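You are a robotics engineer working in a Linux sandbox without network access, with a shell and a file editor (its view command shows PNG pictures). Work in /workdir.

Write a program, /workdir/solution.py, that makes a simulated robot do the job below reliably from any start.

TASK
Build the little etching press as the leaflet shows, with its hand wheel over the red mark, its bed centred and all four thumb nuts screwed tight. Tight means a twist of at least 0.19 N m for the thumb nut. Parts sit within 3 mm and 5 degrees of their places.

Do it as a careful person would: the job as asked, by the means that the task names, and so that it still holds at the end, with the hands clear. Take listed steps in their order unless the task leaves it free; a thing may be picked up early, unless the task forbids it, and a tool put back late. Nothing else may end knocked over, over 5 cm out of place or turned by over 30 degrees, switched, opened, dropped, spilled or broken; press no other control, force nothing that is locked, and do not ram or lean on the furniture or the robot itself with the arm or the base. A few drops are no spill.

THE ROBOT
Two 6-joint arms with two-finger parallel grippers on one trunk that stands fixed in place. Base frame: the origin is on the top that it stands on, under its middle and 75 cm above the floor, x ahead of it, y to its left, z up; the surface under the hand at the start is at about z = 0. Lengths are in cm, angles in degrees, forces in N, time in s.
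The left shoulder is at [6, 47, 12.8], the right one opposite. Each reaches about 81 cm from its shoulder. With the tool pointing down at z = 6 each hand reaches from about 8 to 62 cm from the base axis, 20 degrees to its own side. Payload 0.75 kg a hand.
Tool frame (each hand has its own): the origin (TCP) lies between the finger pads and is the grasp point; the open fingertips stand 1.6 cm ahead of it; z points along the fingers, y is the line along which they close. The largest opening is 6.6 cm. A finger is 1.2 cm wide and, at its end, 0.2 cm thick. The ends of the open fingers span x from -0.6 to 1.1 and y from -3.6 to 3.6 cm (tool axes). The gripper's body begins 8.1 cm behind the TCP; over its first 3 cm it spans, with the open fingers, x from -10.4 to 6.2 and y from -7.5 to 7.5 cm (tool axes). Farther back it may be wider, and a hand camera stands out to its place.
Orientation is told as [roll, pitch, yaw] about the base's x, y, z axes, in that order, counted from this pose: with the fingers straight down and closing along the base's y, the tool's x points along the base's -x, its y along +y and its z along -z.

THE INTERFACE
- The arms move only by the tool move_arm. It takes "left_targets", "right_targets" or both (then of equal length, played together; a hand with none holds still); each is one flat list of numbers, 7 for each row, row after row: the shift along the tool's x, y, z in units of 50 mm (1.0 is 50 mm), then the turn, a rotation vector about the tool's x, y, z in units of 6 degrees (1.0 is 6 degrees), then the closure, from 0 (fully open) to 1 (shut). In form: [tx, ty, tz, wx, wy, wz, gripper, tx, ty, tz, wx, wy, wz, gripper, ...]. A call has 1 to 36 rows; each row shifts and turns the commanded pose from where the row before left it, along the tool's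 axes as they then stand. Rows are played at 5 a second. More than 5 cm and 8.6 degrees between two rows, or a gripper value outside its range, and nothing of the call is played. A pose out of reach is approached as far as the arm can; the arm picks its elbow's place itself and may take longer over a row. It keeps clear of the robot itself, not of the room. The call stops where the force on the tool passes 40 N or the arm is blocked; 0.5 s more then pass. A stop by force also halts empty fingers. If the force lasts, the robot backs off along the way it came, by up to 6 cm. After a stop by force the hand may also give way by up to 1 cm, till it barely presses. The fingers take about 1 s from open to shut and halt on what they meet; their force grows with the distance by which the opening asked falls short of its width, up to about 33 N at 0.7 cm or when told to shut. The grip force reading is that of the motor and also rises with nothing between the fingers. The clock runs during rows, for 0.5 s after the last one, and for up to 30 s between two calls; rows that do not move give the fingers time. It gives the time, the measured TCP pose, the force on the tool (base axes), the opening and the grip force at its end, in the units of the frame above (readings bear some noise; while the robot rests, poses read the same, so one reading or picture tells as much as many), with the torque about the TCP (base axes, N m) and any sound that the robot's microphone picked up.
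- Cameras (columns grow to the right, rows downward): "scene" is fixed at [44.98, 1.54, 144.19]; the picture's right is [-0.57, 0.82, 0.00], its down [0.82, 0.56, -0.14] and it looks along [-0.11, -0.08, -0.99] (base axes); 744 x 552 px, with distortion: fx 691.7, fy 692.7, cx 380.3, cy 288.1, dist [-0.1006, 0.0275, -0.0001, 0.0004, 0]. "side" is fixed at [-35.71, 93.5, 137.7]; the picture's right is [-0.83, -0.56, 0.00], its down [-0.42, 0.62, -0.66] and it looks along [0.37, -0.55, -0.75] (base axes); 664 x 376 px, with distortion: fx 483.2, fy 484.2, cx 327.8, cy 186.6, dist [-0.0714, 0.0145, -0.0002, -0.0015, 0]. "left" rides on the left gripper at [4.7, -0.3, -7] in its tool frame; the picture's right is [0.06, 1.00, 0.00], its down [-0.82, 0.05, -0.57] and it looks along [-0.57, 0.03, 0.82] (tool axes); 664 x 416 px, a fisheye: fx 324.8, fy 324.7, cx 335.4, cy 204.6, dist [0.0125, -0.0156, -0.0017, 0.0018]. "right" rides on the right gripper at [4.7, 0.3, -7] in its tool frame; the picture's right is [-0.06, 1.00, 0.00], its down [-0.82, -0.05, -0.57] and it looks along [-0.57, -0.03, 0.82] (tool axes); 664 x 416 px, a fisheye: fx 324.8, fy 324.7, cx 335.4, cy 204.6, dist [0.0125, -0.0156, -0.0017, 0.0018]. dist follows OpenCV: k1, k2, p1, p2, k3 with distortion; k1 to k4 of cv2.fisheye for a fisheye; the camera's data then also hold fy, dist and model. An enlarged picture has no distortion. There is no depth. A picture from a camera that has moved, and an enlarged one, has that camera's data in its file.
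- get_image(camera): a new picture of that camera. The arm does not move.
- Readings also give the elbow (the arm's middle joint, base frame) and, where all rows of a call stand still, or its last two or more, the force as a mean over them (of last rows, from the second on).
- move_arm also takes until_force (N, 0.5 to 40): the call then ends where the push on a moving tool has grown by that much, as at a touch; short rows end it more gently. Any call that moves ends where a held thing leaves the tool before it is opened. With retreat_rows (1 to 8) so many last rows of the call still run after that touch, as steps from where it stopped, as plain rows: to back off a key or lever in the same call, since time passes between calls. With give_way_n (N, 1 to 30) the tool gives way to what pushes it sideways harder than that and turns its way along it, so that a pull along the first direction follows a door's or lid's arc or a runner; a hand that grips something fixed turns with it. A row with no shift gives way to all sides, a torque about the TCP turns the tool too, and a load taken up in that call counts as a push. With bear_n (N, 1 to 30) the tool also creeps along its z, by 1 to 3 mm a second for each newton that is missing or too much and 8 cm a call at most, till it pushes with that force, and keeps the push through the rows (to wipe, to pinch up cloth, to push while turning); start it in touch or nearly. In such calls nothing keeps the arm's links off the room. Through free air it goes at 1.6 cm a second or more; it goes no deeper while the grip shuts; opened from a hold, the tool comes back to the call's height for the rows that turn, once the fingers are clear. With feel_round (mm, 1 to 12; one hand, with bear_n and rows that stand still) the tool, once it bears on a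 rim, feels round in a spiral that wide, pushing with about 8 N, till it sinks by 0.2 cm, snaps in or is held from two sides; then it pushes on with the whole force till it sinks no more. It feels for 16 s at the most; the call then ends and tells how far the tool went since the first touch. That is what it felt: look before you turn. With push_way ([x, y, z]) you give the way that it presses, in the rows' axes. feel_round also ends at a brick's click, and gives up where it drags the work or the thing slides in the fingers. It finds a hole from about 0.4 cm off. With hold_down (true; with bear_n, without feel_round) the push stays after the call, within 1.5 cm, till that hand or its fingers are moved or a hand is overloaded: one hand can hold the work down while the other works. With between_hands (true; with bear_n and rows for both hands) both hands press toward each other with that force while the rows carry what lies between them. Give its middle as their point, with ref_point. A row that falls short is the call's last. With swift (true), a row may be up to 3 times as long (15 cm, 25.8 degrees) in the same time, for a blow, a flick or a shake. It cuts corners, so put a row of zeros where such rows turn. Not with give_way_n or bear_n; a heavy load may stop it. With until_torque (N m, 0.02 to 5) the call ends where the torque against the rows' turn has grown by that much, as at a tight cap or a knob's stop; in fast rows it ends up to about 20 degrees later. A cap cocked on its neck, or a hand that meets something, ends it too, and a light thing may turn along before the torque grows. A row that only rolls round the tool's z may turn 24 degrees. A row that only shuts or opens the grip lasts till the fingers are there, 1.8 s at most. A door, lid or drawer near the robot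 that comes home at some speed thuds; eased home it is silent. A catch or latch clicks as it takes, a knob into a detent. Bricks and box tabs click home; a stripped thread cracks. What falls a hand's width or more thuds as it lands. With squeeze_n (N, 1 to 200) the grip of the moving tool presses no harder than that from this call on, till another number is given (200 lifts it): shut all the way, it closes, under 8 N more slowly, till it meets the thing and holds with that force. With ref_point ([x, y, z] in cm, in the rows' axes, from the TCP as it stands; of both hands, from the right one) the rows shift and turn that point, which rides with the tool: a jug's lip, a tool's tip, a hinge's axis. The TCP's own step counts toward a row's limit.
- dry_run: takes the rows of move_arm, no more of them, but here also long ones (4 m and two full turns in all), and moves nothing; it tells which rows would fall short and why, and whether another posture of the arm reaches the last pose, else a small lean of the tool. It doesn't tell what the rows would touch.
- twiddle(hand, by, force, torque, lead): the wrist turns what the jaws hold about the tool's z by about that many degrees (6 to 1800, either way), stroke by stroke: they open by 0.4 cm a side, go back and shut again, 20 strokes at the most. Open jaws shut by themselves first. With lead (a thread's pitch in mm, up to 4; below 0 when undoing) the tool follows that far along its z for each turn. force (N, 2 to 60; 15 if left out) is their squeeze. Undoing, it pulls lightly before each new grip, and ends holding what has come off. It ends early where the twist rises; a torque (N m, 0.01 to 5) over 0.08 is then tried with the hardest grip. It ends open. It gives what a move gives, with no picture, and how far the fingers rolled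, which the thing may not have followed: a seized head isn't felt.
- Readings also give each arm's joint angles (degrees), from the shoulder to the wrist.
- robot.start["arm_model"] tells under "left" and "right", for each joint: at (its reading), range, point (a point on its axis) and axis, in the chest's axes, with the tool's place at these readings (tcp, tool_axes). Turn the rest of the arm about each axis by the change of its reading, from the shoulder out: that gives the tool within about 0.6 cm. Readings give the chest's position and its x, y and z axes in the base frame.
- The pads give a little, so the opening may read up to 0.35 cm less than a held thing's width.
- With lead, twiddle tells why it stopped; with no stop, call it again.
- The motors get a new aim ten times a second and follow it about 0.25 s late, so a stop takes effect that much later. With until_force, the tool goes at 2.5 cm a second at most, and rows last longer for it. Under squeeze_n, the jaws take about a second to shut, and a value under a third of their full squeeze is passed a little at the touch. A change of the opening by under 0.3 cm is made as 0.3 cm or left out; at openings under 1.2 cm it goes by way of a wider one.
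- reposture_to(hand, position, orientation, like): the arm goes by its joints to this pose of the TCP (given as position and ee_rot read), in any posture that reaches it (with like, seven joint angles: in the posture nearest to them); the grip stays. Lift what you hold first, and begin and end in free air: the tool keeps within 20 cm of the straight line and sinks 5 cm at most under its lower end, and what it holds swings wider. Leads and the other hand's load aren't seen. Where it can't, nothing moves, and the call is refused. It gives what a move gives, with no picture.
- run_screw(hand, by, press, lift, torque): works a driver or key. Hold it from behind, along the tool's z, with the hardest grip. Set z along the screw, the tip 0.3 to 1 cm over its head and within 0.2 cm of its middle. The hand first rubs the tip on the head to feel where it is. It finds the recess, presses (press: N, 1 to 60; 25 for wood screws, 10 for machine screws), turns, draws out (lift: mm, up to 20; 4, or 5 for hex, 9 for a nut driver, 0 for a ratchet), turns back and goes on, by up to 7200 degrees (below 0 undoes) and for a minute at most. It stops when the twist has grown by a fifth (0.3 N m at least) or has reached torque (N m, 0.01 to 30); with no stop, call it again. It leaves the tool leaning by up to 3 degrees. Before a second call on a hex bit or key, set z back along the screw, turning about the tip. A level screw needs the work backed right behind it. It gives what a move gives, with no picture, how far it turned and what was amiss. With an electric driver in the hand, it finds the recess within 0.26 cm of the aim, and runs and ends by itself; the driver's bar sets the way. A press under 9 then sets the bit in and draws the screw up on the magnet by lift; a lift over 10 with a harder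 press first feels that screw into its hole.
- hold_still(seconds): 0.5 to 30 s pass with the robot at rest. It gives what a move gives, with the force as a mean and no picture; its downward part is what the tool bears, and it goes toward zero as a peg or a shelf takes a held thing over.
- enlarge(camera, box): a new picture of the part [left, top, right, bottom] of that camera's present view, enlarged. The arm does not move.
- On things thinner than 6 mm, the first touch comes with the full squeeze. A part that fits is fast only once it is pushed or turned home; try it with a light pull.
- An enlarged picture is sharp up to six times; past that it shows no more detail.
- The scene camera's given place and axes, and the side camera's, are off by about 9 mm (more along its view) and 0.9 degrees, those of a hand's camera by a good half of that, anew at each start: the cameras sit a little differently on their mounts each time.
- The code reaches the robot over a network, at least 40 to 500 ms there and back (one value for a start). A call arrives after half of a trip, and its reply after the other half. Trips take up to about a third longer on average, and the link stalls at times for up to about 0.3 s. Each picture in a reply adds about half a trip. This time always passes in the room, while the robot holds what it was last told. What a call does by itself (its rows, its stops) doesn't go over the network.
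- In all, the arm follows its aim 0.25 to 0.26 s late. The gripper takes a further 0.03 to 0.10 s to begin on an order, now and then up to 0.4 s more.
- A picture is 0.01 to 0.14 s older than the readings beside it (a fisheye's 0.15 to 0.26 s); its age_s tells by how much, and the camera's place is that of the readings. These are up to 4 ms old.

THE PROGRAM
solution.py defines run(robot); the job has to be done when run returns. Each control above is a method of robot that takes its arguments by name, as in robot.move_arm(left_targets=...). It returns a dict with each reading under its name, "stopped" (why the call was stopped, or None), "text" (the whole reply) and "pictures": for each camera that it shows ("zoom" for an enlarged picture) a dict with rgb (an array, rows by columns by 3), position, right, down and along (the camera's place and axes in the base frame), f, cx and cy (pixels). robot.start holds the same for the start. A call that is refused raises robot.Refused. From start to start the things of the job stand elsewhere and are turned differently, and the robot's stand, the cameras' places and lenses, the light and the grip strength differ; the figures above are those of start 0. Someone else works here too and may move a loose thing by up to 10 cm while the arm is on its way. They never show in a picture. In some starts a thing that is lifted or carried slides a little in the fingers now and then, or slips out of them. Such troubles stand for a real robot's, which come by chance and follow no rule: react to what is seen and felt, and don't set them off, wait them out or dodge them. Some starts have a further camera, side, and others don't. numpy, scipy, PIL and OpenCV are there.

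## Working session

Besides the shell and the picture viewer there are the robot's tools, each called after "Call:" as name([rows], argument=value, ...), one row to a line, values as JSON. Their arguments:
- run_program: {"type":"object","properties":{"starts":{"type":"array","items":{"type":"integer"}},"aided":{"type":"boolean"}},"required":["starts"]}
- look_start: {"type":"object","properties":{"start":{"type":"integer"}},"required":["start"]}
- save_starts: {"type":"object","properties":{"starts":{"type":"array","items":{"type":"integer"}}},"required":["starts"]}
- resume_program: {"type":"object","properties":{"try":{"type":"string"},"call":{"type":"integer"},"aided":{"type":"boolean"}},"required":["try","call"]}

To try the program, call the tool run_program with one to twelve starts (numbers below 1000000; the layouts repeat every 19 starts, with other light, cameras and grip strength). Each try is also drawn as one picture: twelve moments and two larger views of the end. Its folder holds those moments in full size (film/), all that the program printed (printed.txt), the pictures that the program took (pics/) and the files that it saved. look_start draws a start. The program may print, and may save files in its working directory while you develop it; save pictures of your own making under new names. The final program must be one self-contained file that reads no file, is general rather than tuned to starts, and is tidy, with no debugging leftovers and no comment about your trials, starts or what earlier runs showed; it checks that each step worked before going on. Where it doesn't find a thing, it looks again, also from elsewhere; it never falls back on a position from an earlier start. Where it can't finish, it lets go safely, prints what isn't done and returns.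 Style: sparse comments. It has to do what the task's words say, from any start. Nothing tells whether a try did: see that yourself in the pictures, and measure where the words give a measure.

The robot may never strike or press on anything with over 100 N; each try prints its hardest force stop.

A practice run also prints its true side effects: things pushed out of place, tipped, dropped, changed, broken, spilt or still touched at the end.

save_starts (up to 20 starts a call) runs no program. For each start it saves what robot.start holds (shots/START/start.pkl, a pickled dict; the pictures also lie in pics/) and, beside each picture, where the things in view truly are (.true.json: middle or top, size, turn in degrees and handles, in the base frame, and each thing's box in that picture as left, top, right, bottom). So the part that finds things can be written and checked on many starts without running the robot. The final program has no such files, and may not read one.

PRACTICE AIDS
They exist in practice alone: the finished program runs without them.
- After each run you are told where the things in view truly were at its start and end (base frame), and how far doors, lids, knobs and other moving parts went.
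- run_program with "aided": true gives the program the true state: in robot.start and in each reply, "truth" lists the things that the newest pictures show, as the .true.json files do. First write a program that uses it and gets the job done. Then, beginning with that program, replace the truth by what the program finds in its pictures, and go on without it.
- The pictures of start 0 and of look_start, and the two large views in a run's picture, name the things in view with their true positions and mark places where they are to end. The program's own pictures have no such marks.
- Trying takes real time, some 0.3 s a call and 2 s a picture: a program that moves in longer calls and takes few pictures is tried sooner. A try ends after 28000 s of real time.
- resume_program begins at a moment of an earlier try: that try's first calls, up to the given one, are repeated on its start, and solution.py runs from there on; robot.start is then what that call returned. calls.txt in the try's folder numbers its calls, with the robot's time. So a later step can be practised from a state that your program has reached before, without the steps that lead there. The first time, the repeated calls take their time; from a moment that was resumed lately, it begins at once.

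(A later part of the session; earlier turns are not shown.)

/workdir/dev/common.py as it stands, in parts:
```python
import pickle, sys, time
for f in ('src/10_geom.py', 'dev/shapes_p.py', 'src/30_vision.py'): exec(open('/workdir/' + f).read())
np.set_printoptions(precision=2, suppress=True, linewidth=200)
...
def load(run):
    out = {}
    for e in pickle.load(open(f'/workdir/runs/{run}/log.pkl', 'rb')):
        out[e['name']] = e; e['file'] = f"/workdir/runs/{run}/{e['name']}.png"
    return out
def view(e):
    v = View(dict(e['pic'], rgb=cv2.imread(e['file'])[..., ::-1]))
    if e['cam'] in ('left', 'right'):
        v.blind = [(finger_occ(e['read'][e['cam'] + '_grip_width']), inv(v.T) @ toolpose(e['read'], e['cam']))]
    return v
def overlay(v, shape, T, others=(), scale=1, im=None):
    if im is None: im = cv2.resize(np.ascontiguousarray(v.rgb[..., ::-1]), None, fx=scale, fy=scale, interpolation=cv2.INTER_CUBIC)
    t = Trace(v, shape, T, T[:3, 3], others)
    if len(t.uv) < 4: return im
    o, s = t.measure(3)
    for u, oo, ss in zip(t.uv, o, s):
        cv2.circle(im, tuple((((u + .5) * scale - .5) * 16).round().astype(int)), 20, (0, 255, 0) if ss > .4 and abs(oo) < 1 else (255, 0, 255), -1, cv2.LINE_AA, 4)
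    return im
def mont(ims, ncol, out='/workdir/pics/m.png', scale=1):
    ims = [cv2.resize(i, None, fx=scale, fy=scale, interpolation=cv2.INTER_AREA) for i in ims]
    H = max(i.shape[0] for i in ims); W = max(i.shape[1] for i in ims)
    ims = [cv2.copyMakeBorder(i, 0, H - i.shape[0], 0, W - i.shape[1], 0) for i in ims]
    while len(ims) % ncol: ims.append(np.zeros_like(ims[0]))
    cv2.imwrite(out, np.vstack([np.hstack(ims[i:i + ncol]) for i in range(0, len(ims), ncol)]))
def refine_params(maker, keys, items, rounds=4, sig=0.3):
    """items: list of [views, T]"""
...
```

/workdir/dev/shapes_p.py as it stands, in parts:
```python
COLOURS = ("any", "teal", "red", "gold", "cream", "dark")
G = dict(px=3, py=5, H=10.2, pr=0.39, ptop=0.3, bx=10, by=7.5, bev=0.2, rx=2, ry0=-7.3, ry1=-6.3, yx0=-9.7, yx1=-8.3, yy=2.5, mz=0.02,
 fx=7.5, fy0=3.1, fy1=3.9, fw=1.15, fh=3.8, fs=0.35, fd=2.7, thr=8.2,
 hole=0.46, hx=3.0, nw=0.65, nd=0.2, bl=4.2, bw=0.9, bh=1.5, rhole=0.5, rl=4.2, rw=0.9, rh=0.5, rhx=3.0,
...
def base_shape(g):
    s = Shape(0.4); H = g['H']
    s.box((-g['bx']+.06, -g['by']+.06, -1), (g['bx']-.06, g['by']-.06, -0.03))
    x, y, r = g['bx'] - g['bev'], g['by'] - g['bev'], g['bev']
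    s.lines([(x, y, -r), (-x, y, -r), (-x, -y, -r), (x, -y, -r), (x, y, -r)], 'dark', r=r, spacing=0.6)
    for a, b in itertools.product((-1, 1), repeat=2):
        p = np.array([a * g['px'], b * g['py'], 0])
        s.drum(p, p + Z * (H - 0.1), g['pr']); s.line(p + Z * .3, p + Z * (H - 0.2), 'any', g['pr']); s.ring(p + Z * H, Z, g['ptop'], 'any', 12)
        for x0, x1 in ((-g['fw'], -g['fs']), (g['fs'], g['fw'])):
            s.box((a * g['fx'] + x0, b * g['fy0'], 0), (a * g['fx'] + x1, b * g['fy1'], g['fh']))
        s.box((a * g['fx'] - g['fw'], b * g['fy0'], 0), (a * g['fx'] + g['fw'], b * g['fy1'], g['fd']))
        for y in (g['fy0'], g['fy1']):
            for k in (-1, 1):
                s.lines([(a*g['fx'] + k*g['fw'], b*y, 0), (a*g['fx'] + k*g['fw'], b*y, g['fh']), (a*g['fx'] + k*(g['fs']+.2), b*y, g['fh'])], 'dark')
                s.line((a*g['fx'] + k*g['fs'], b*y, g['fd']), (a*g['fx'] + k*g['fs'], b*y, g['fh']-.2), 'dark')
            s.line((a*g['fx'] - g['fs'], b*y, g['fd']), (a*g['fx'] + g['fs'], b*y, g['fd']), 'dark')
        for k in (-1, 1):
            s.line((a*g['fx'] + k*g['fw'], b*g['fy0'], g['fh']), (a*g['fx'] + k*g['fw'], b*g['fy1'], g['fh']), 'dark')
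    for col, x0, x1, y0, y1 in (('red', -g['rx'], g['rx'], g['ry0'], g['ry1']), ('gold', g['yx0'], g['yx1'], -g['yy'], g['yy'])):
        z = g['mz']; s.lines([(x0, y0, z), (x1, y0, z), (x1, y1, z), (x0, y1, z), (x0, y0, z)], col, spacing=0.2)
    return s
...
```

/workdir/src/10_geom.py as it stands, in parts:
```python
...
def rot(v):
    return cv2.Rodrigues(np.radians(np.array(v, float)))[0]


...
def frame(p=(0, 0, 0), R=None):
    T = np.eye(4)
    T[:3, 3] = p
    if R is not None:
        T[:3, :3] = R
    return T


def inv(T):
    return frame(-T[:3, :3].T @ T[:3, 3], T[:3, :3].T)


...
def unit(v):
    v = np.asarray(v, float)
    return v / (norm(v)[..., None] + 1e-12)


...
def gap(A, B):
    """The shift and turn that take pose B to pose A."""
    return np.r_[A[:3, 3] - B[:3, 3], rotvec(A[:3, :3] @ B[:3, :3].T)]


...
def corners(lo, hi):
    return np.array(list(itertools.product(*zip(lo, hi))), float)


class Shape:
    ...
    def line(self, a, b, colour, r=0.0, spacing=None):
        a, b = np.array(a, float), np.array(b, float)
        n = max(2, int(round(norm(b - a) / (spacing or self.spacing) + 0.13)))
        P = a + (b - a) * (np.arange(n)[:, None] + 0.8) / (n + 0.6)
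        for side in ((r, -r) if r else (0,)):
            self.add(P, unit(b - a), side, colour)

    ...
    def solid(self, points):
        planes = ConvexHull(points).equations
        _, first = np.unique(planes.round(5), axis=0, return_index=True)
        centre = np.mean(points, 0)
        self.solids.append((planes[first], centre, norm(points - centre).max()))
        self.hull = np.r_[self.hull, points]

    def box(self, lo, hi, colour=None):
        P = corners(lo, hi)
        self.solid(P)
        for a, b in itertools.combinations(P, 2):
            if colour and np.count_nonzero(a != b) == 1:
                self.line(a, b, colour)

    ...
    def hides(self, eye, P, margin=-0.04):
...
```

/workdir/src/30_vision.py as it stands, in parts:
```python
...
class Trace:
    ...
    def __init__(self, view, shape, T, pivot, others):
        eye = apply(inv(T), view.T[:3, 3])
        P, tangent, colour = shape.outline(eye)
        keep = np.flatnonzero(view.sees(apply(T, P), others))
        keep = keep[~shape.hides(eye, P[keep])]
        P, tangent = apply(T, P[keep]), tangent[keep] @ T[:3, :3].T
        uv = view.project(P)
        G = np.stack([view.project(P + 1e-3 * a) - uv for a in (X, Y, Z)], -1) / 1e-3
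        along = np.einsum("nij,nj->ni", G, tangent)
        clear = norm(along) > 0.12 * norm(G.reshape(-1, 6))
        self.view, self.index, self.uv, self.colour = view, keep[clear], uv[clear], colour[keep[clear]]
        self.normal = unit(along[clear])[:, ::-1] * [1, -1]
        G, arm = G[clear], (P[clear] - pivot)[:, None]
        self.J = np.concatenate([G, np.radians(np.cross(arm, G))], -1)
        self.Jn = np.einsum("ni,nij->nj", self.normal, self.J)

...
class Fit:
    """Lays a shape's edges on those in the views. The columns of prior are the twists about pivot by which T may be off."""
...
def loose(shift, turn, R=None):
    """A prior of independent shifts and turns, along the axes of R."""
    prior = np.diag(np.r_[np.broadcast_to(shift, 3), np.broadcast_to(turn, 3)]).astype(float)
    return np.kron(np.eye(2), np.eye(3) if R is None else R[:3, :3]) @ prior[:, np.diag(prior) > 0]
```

View /workdir/pics/m.png

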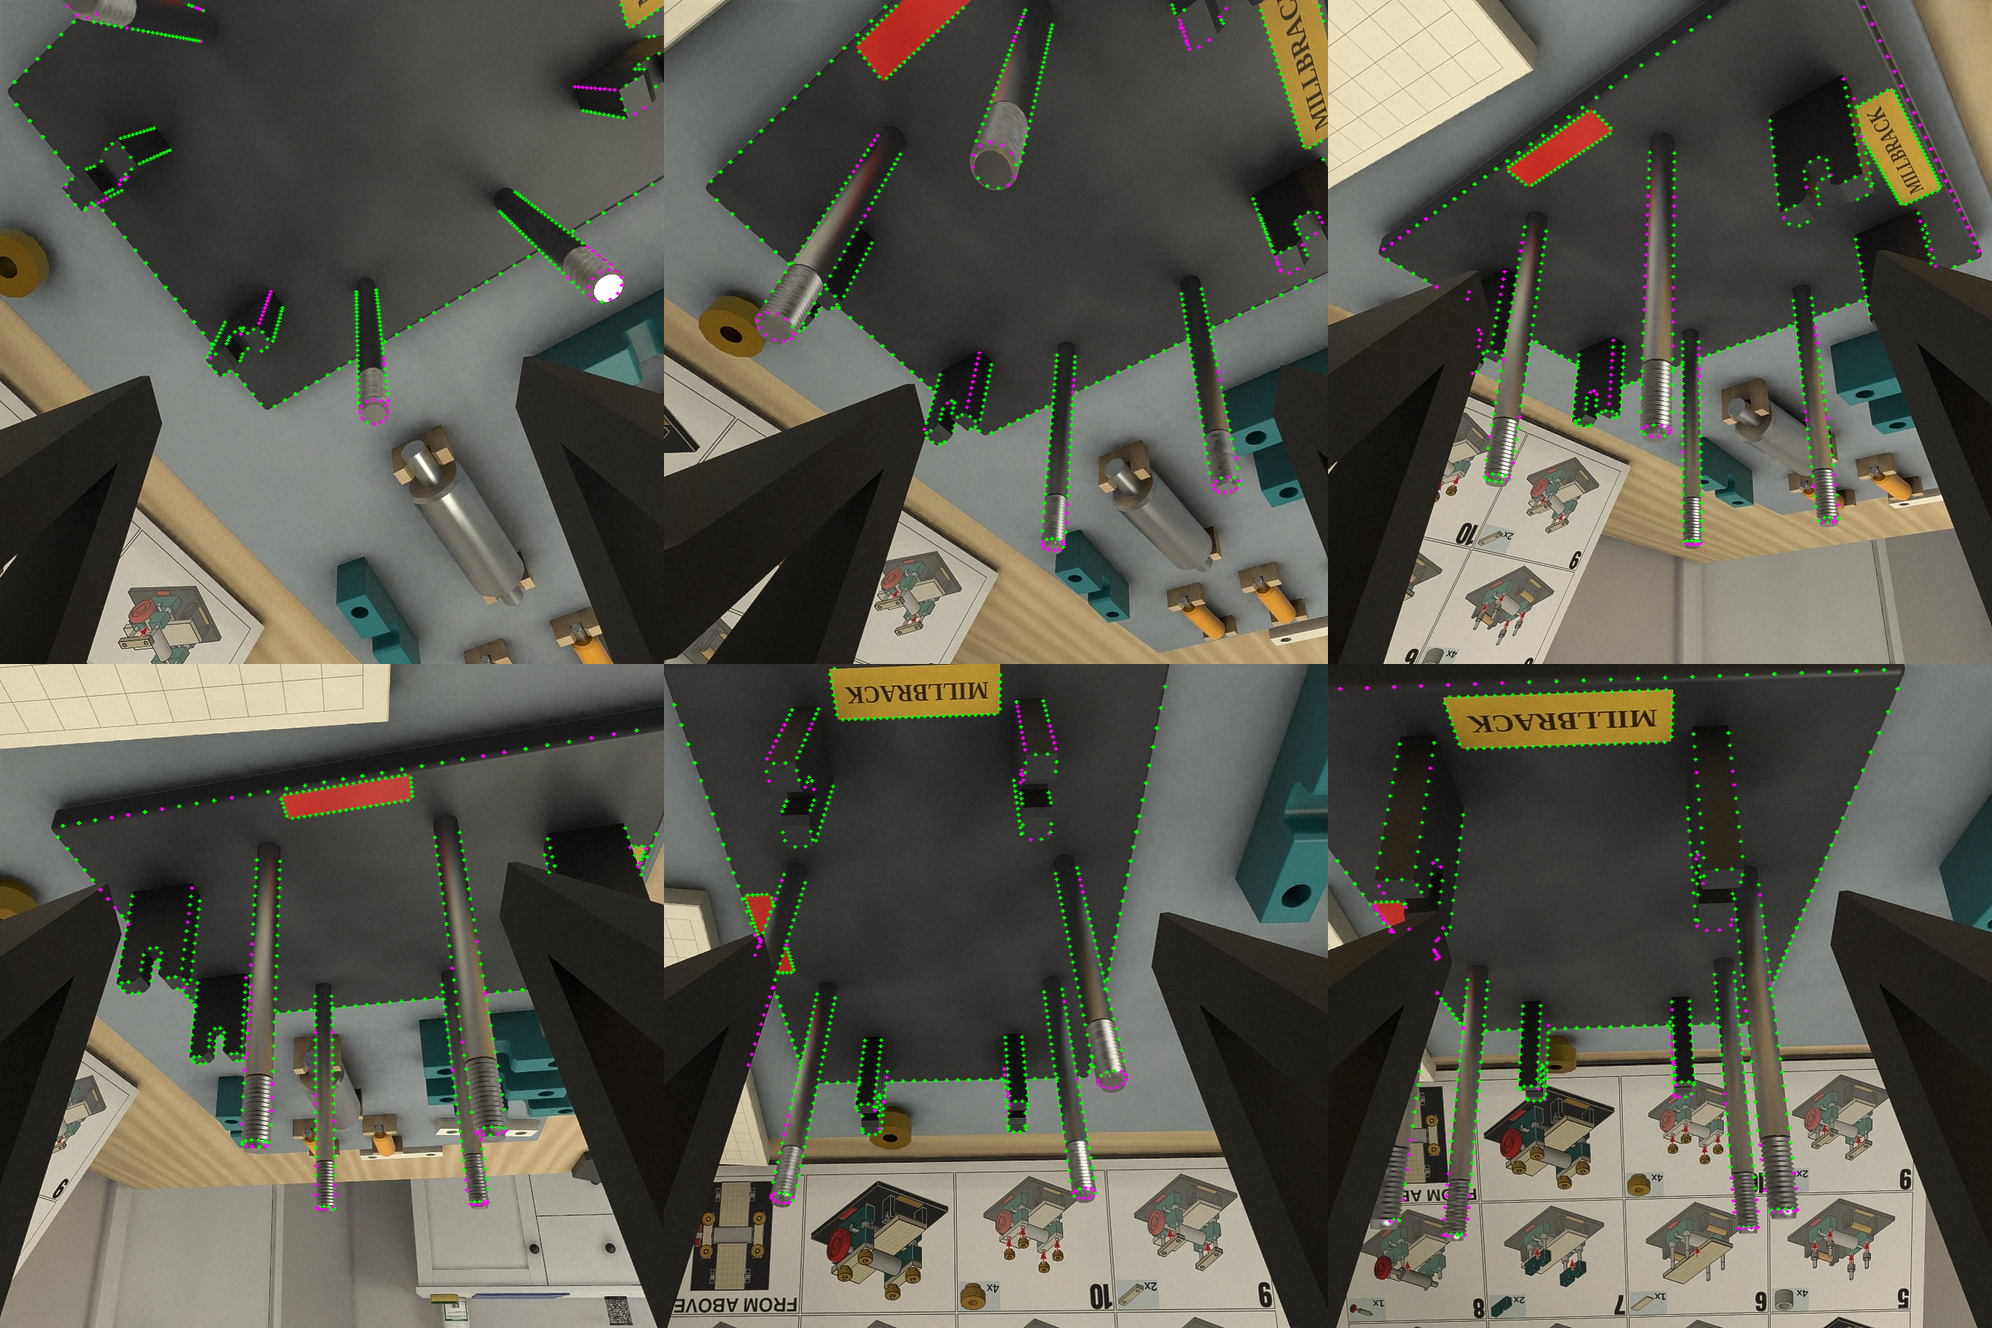

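```bash
cd /workdir; python3 - <<'E'
import re
s=open('src/30_vision.py').read()
s=s.replace("""        keep = keep[~shape.hides(eye, P[keep])]
""","""        beyond = P + 0.3 * unit(P - eye) * (shape.edges[:, 6:7] != 0)
        keep = keep[~shape.hides(eye, beyond[keep])]
""")
open('src/30_vision.py','w').write(s)
s=open('dev/shapes_p.py').read()
s=s.replace("H=10.2, pr=0.39, ptop=0.3, bx=10, by=7.5, bev=0.2","H=10.3, pr=0.395, ptop=0.29, bx=10, by=7.5, bev=0.15, pt=0.4").replace("fy0=3.1, fy1=3.9, fw=1.15, fh=3.8, fs=0.35, fd=2.7","fy0=3.0, fy1=3.8, fw=1.2, fh=4.05, fs=0.335, fd=2.75")
s=s.replace("s.box((-g['bx']+.06, -g['by']+.06, -1), (g['bx']-.06, g['by']-.06, -0.03))","e = g['bev'] * .6; s.solid(np.r_[corners((-g['bx'], -g['by'], -1), (g['bx'], g['by'], -e)), corners((-g['bx']+e, -g['by']+e, -1), (g['bx']-e, g['by']-e, 0))])")
s=s.replace("s.line(p + Z * .3, p + Z * (H - 0.2), 'any', g['pr']);","s.line(p + Z * .3, p + Z * 8.2, 'any', g['pr']); s.line(p + Z * 8.4, p + Z * (H - 0.2), 'any', g['pt']);")
open('dev/shapes_p.py','w').write(s)
E
cat > dev/geo2.py <<'E'
exec(open('/workdir/dev/common.py').read())
L = load('004_start8'); B = frame((33.3, -6.3, 1.8)); sh = base_shape(G); items = []; ims = []
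M = load('006_start17')
for D, n in [(L, f'v{i}') for i in range(9)] + [(M, 'frk0'), (M, 'frk1'), (M, 'tip0')]:
    v = view(D[n]); f = Fit([v], sh, B, loose(0.5, 2.0), v.T[:3, 3]); z = view(D[n + 'z'])
    items.append([[z, v], f.T])
refine_params(base_shape, 'py H pr pt ptop bx by bev rx ry0 ry1 yx0 yx1 yy fx fy0 fy1 fw fh fs fd'.split(), items, 5)
sh = base_shape(G); ims += [overlay(vs[0], sh, T) for vs, T in (items[-1], items[-3])]
def pose(p, yaw, tilt=0): return frame(p, rot([0, 0, yaw]) @ rot([tilt, 0, 0]))
def do(maker, keys, lst, show=(0,)):
    sh = maker(G); items = []
    for n, Ts in lst:
        z = view(M[n + 'z']); v = view(M[n])
        f = max((Fit([z], sh, T, loose(0.5, 2.0), z.T[:3, 3]) for T in Ts for _ in range(2)), key=lambda f: f.score)
        print(n, f.x, round(f.score, 2), end=' | '); items.append([[z], f.T])
    print(); refine_params(maker, keys.split(), items, 6)
    sh = maker(G); ims.extend(overlay(items[i][0][0], sh, items[i][1]) for i in show)
ly = [pose((44.7, 37.1, .9), 8, t) for t in (90, -90)]
do(block_shape, 'hole hx nw nd bw bh', [('blk0', [pose((27.3, 21.5, 2.3), 0)]), ('blk1', [pose((27.3, 21.5, 2.3), 0)]), ('blk2', ly), ('blk3', ly)], (0,))
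do(bar_shape, 'rhole rw rh rhx', [(n, [pose((27.3, 26.5, 1.3), 0)]) for n in ('bar0', 'bar1', 'blk1')])
do(nut_shape, 'nr ni nc nz', [(n, [pose((18.1, -15.7, .85), 0)]) for n in ('nut0', 'nut1')])
do(sleeve_shape, 'sh si', [('slv0', [pose((23.4, -32.2, 1.5), 0)]), ('slv1', [pose((20.1, -38.4, .8), y, 90) for y in (-94, -4)])])
do(lower_shape, 'lr ll lb la', [(n, [pose((37.85, 12, 2.6), 0, 90)]) for n in ('low0', 'low1')])
do(thin_shape, 'tr tl tb ta', [(n, [pose((35.8, 27, 2), 0, 90)]) for n in ('thin0', 'thin1')])
do(top_shape, 'lr ll la w0 w1 wr', [(n, [pose((39.9, -35, 3.9), 0, 90)]) for n in ('top0', 'top1')], (0, 1))
do(bed_shape, 'bedw bedh', [(n, [pose((34.3, -19.2, 1.4), 5)]) for n in ('bed0',)])
mont(ims, 4, scale=0.75)
E
python3 dev/geo2.py
```

```text
py=4.998(0.003) H=10.329(0.008) pr=0.393(0.001) pt=0.393(0.002) ptop=0.308(0.003) bx=9.962(0.006) by=7.470(0.006) bev=0.187(0.013) rx=2.018(0.005) ry0=-7.304(0.005) ry1=-6.269(0.005) yx0=-9.695(0.005) yx1=-8.278(0.005) yy=2.504(0.003) fx=7.492(0.004) fy0=2.994(0.002) fy1=3.794(0.003) fw=1.197(0.002) fh=4.030(0.005) fs=0.337(0.003) fd=2.733(0.007) score 0.7
blk0 [ 0.94 -0.59 -0.59  0.26 -2.53 -2.69] 0.7 | blk1 [ 1.07 -0.43 -0.76 -0.2  -0.88 -3.35] 0.46 | blk2 [ 0.75  1.05 -0.9   0.1  -0.92 -3.36] 0.76 | blk3 [ 0.01  0.96 -0.4   1.18 -0.46 -3.46] 0.54 | 
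hole=0.480(0.003) hx=3.010(0.004) nw=0.656(0.006) nd=0.218(0.008) bw=0.879(0.003) bh=1.491(0.003) score 0.71
bar0 [ 0.44 -0.93 -0.65 -0.06 -1.43 -3.32] 0.66 | bar1 [ 0.59  1.16 -0.11 -0.   -0.78 -3.63] 0.76 | blk1 [ 1.22  0.8  -0.62 -1.26 -0.78 -3.5 ] 0.85 | 
rhole=0.481(0.002) rw=0.898(0.002) rh=0.463(0.017) rhx=3.002(0.004) score 0.83
nut0 [-0.31 -1.83 -0.68 -0.01  0.69 -0.04] 0.53 | nut1 [-0.41 -1.31  1.25 -0.4  -0.37  0.03] 0.49 | 
nr=1.198(0.007) ni=0.421(0.003) nc=0.803(0.011) nz=-0.169(0.008) score 0.54
slv0 [-1.32 -0.85  0.95 -0.41 -0.1  -0.  ] 0.63 | slv1 [-1.19 -0.99  1.14 -0.79 -0.65 -1.39] 0.49 | 
sh=0.711(0.004) si=0.451(0.002) score 0.57
low0 [ 0.58 -0.18 -0.57  0.51 -0.45 -3.06] 0.58 | low1 [ 1.39 -0.97  0.37  0.74 -1.57 -2.93] 0.58 | 
lr=1.502(0.005) ll=3.982(0.009) lb=0.208(0.011) la=0.613(0.005) score 0.63
thin0 [ 0.75 -0.32 -0.83  1.1  -0.49 -3.03] 0.53 | thin1 [ 1.24 -0.91  0.43  1.54 -1.31 -2.76] 0.51 | 
tr=0.812(0.003) tl=2.841(0.006) tb=0.210(0.009) ta=0.299(0.004) score 0.68
top0 [-0.97  0.29  1.19 -0.28  0.71 -1.15] 0.47 | top1 [-0.92 -2.06  0.08  0.37  0.86 -0.76] 0.57 | 
lr=1.503(0.008) ll=3.985(0.019) la=0.606(0.006) w0=7.879(0.040) w1=9.171(0.046) wr=2.775(0.016) score 0.54
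bed0 [-0.77  0.19 -0.76 -0.71 -0.16 -1.06] 0.56 | 
bedw=3.080(0.026) bedh=-0.000(0.008) score 0.85
```

View /workdir/pics/m.png

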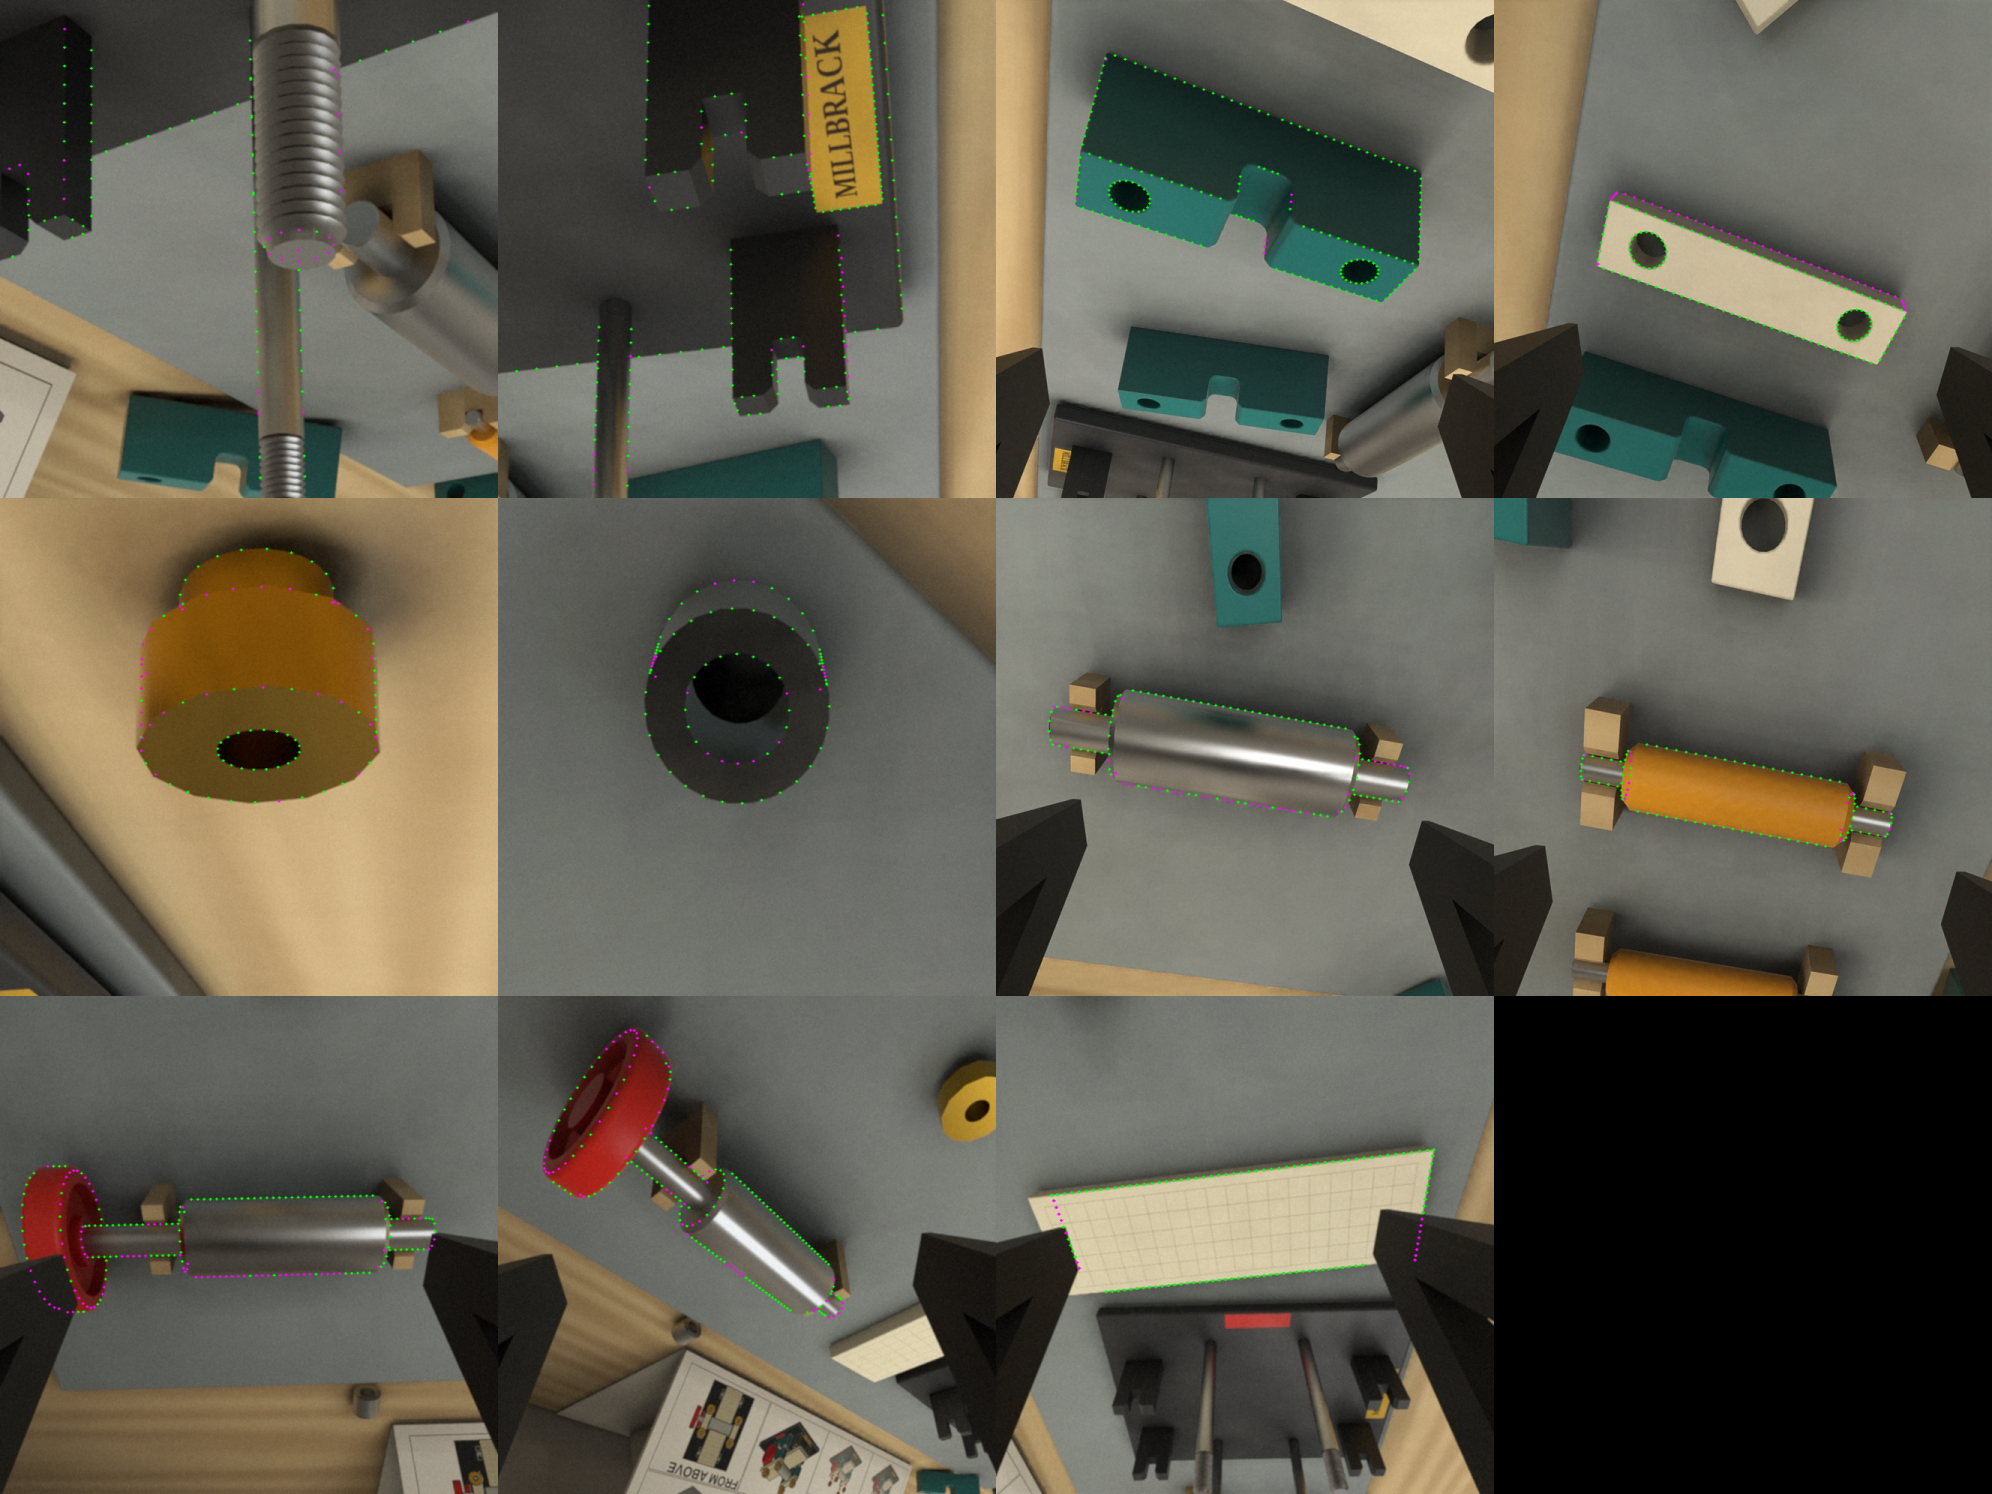

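```bash
cd /workdir
sed -i 's/H=10.3, pr=0.395, ptop=0.29, bx=10, by=7.5, bev=0.15, pt=0.4/H=10.38, pr=0.393, ptop=0.3, bx=9.97, by=7.47, bev=0.19, pt=0.393/; s/rx=2, ry0=-7.3, ry1=-6.3, yx0=-9.7, yx1=-8.3, yy=2.5/rx=2.015, ry0=-7.305, ry1=-6.275, yx0=-9.7, yx1=-8.285, yy=2.505/; s/fh=4.05/fh=4.02/; s/fd=2.75/fd=2.72/' dev/shapes_p.py
cat > dev/cal1.py <<'E'
exec(open('/workdir/dev/common.py').read())
sh = base_shape(G); out = {}
for run, y in (('005_start8', -6.3), ('005_start6', -1.3), ('005_start14', -6.3)):
    L = load(run); B = frame((33.3, y, 1.8))
    for h in 'lr':
        rec = []; C = np.eye(4)
        for n in [f'{h}{i:02d}' for i in range(26)] + [f'{h}h{i}' for i in range(6)]:
            v = view(L[n]); best = None
            for k in range(5):
                f = Fit([v], sh, B, loose(0.7, 3.0), v.T[:3, 3])
                if best is None or f.score > best.score: best = f
                if best.score > 0.58: break
            f = Fit([v], sh, best.T, loose(0.5, 2.0), v.T[:3, 3], search=False)
            Tc = B @ inv(f.T) @ v.T
            rec.append(dict(n=n, read=v.T, true=Tc, cov=f.cov, score=f.score, L=L[n]['read'], cmd=L[n]['cmd']))
        out[run, h] = rec
        print(run, h, 'scores', np.array([r['score'] for r in rec]))
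        d = np.array([gap(r['true'], r['read']) for r in rec]); print('  mean', d.mean(0), 'sd', d.std(0), 'fit sd', np.sqrt(np.mean([np.diag(r['cov']) for r in rec], 0)).round(3))
        print(d[-6:])
pickle.dump(out, open('dev/cal1.pkl', 'wb'))
E
python3 dev/cal1.py
```

```text
005_start8 l scores [0.74 0.74 0.71 0.68 0.71 0.74 0.71 0.66 0.69 0.76 0.7  0.76 0.75 0.76 0.71 0.75 0.68 0.68 0.63 0.75 0.71 0.74 0.74 0.68 0.66 0.74 0.73 0.71 0.74 0.71 0.74 0.71]
  mean [-0.23 -0.27 -0.72  0.46 -3.4  -2.55] sd [0.14 0.25 0.07 0.29 0.22 0.47] fit sd [0.05 0.04 0.05 0.12 0.12 0.09]
[[-0.33 -0.34 -0.78  0.55 -3.26 -2.79]
 [-0.29 -0.39 -0.75  0.45 -3.44 -2.71]
 [-0.31 -0.35 -0.77  0.38 -3.41 -2.74]
 [-0.3  -0.38 -0.77  0.44 -3.4  -2.77]
 [-0.31 -0.38 -0.78  0.44 -3.45 -2.75]
 [-0.33 -0.37 -0.76  0.45 -3.45 -2.74]]
005_start8 r scores [0.76 0.63 0.71 0.73 0.79 0.7  0.75 0.66 0.71 0.74 0.73 0.7  0.75 0.67 0.66 0.66 0.72 0.72 0.64 0.73 0.67 0.75 0.72 0.72 0.77 0.74 0.76 0.75 0.75 0.77 0.78 0.77]
  mean [-0.09 -0.1   0.12  0.82 -1.42  1.16] sd [0.27 0.23 0.09 0.26 0.17 0.24] fit sd [0.06 0.05 0.06 0.13 0.14 0.09]
[[-0.17 -0.11  0.15  0.86 -1.54  1.2 ]
 [-0.18 -0.1   0.13  0.83 -1.58  1.16]
 [-0.16 -0.12  0.11  0.9  -1.57  1.19]
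 [-0.18 -0.1   0.14  0.89 -1.61  1.11]
 [-0.18 -0.11  0.13  0.84 -1.6   1.19]
 [-0.19 -0.08  0.12  0.83 -1.61  1.15]]
005_start6 l scores [0.73 0.76 0.72 0.69 0.78 0.7  0.75 0.71 0.74 0.74 0.79 0.74 0.7  0.74 0.71 0.75 0.71 0.73 0.73 0.71 0.72 0.75 0.76 0.76 0.76 0.68 0.79 0.77 0.77 0.76 0.79 0.76]
  mean [ 0.39  0.21 -0.6   0.79 -0.12  0.36] sd [0.07 0.13 0.07 0.33 0.25 0.19] fit sd [0.05 0.05 0.05 0.12 0.13 0.09]
[[ 0.35  0.24 -0.59  0.73 -0.05  0.36]
 [ 0.36  0.18 -0.56  0.55 -0.17  0.36]
 [ 0.33  0.26 -0.57  0.7  -0.06  0.39]
 [ 0.33  0.22 -0.59  0.73 -0.07  0.37]
 [ 0.34  0.26 -0.58  0.68 -0.05  0.37]
 [ 0.33  0.23 -0.54  0.8  -0.05  0.41]]
005_start6 r scores [0.73 0.72 0.71 0.68 0.68 0.66 0.72 0.73 0.76 0.75 0.75 0.74 0.76 0.7  0.74 0.69 0.67 0.65 0.77 0.65 0.74 0.76 0.74 0.69 0.74 0.68 0.77 0.77 0.77 0.77 0.76 0.76]
  mean [-0.98  0.81  0.59  2.03 -0.98  1.38] sd [0.19 0.36 0.06 0.16 0.7  0.37] fit sd [0.06 0.06 0.05 0.14 0.14 0.09]
[[-1.01  1.    0.57  2.02 -0.94  1.36]
 [-1.05  0.94  0.57  2.08 -0.98  1.39]
 [-1.02  0.97  0.56  2.04 -0.93  1.38]
 [-1.03  0.97  0.6   2.04 -0.95  1.36]
 [-1.03  1.    0.61  2.03 -0.93  1.39]
 [-1.01  0.96  0.59  2.04 -0.93  1.37]]
005_start14 l scores [0.7  0.7  0.68 0.7  0.65 0.71 0.69 0.66 0.72 0.73 0.7  0.74 0.77 0.73 0.73 0.75 0.71 0.7  0.67 0.73 0.72 0.73 0.73 0.69 0.72 0.72 0.75 0.73 0.75 0.75 0.75 0.74]
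  mean [ 0.98  0.29 -1.22  1.71  0.55  0.31] sd [0.25 0.1  0.04 0.13 0.33 0.36] fit sd [0.05 0.04 0.05 0.12 0.12 0.1 ]
[[ 1.    0.35 -1.22  1.75  0.64  0.33]
 [ 0.96  0.31 -1.23  1.78  0.53  0.37]
 [ 1.    0.31 -1.2   1.78  0.61  0.31]
 [ 0.99  0.32 -1.19  1.78  0.57  0.35]
 [ 1.    0.31 -1.19  1.79  0.59  0.33]
 [ 0.97  0.3  -1.2   1.79  0.57  0.34]]
005_start14 r scores [0.74 0.67 0.72 0.74 0.77 0.73 0.76 0.65 0.72 0.76 0.74 0.69 0.73 0.71 0.63 0.64 0.68 0.71 0.66 0.72 0.65 0.73 0.7  0.7  0.76 0.75 0.78 0.74 0.75 0.76 0.78 0.77]
  mean [ 0.   -0.18  0.67  2.41  1.24 -0.62] sd [0.29 0.08 0.09 0.21 0.44 0.25] fit sd [0.06 0.06 0.06 0.14 0.14 0.09]
[[-0.02 -0.14  0.64  2.58  1.1  -0.91]
 [-0.03 -0.18  0.66  2.66  1.08 -0.86]
 [-0.01 -0.16  0.64  2.62  1.12 -0.85]
 [-0.03 -0.16  0.67  2.69  1.05 -0.91]
 [-0.02 -0.15  0.65  2.56  1.11 -0.86]
 [-0.02 -0.17  0.66  2.62  1.07 -0.83]]
```

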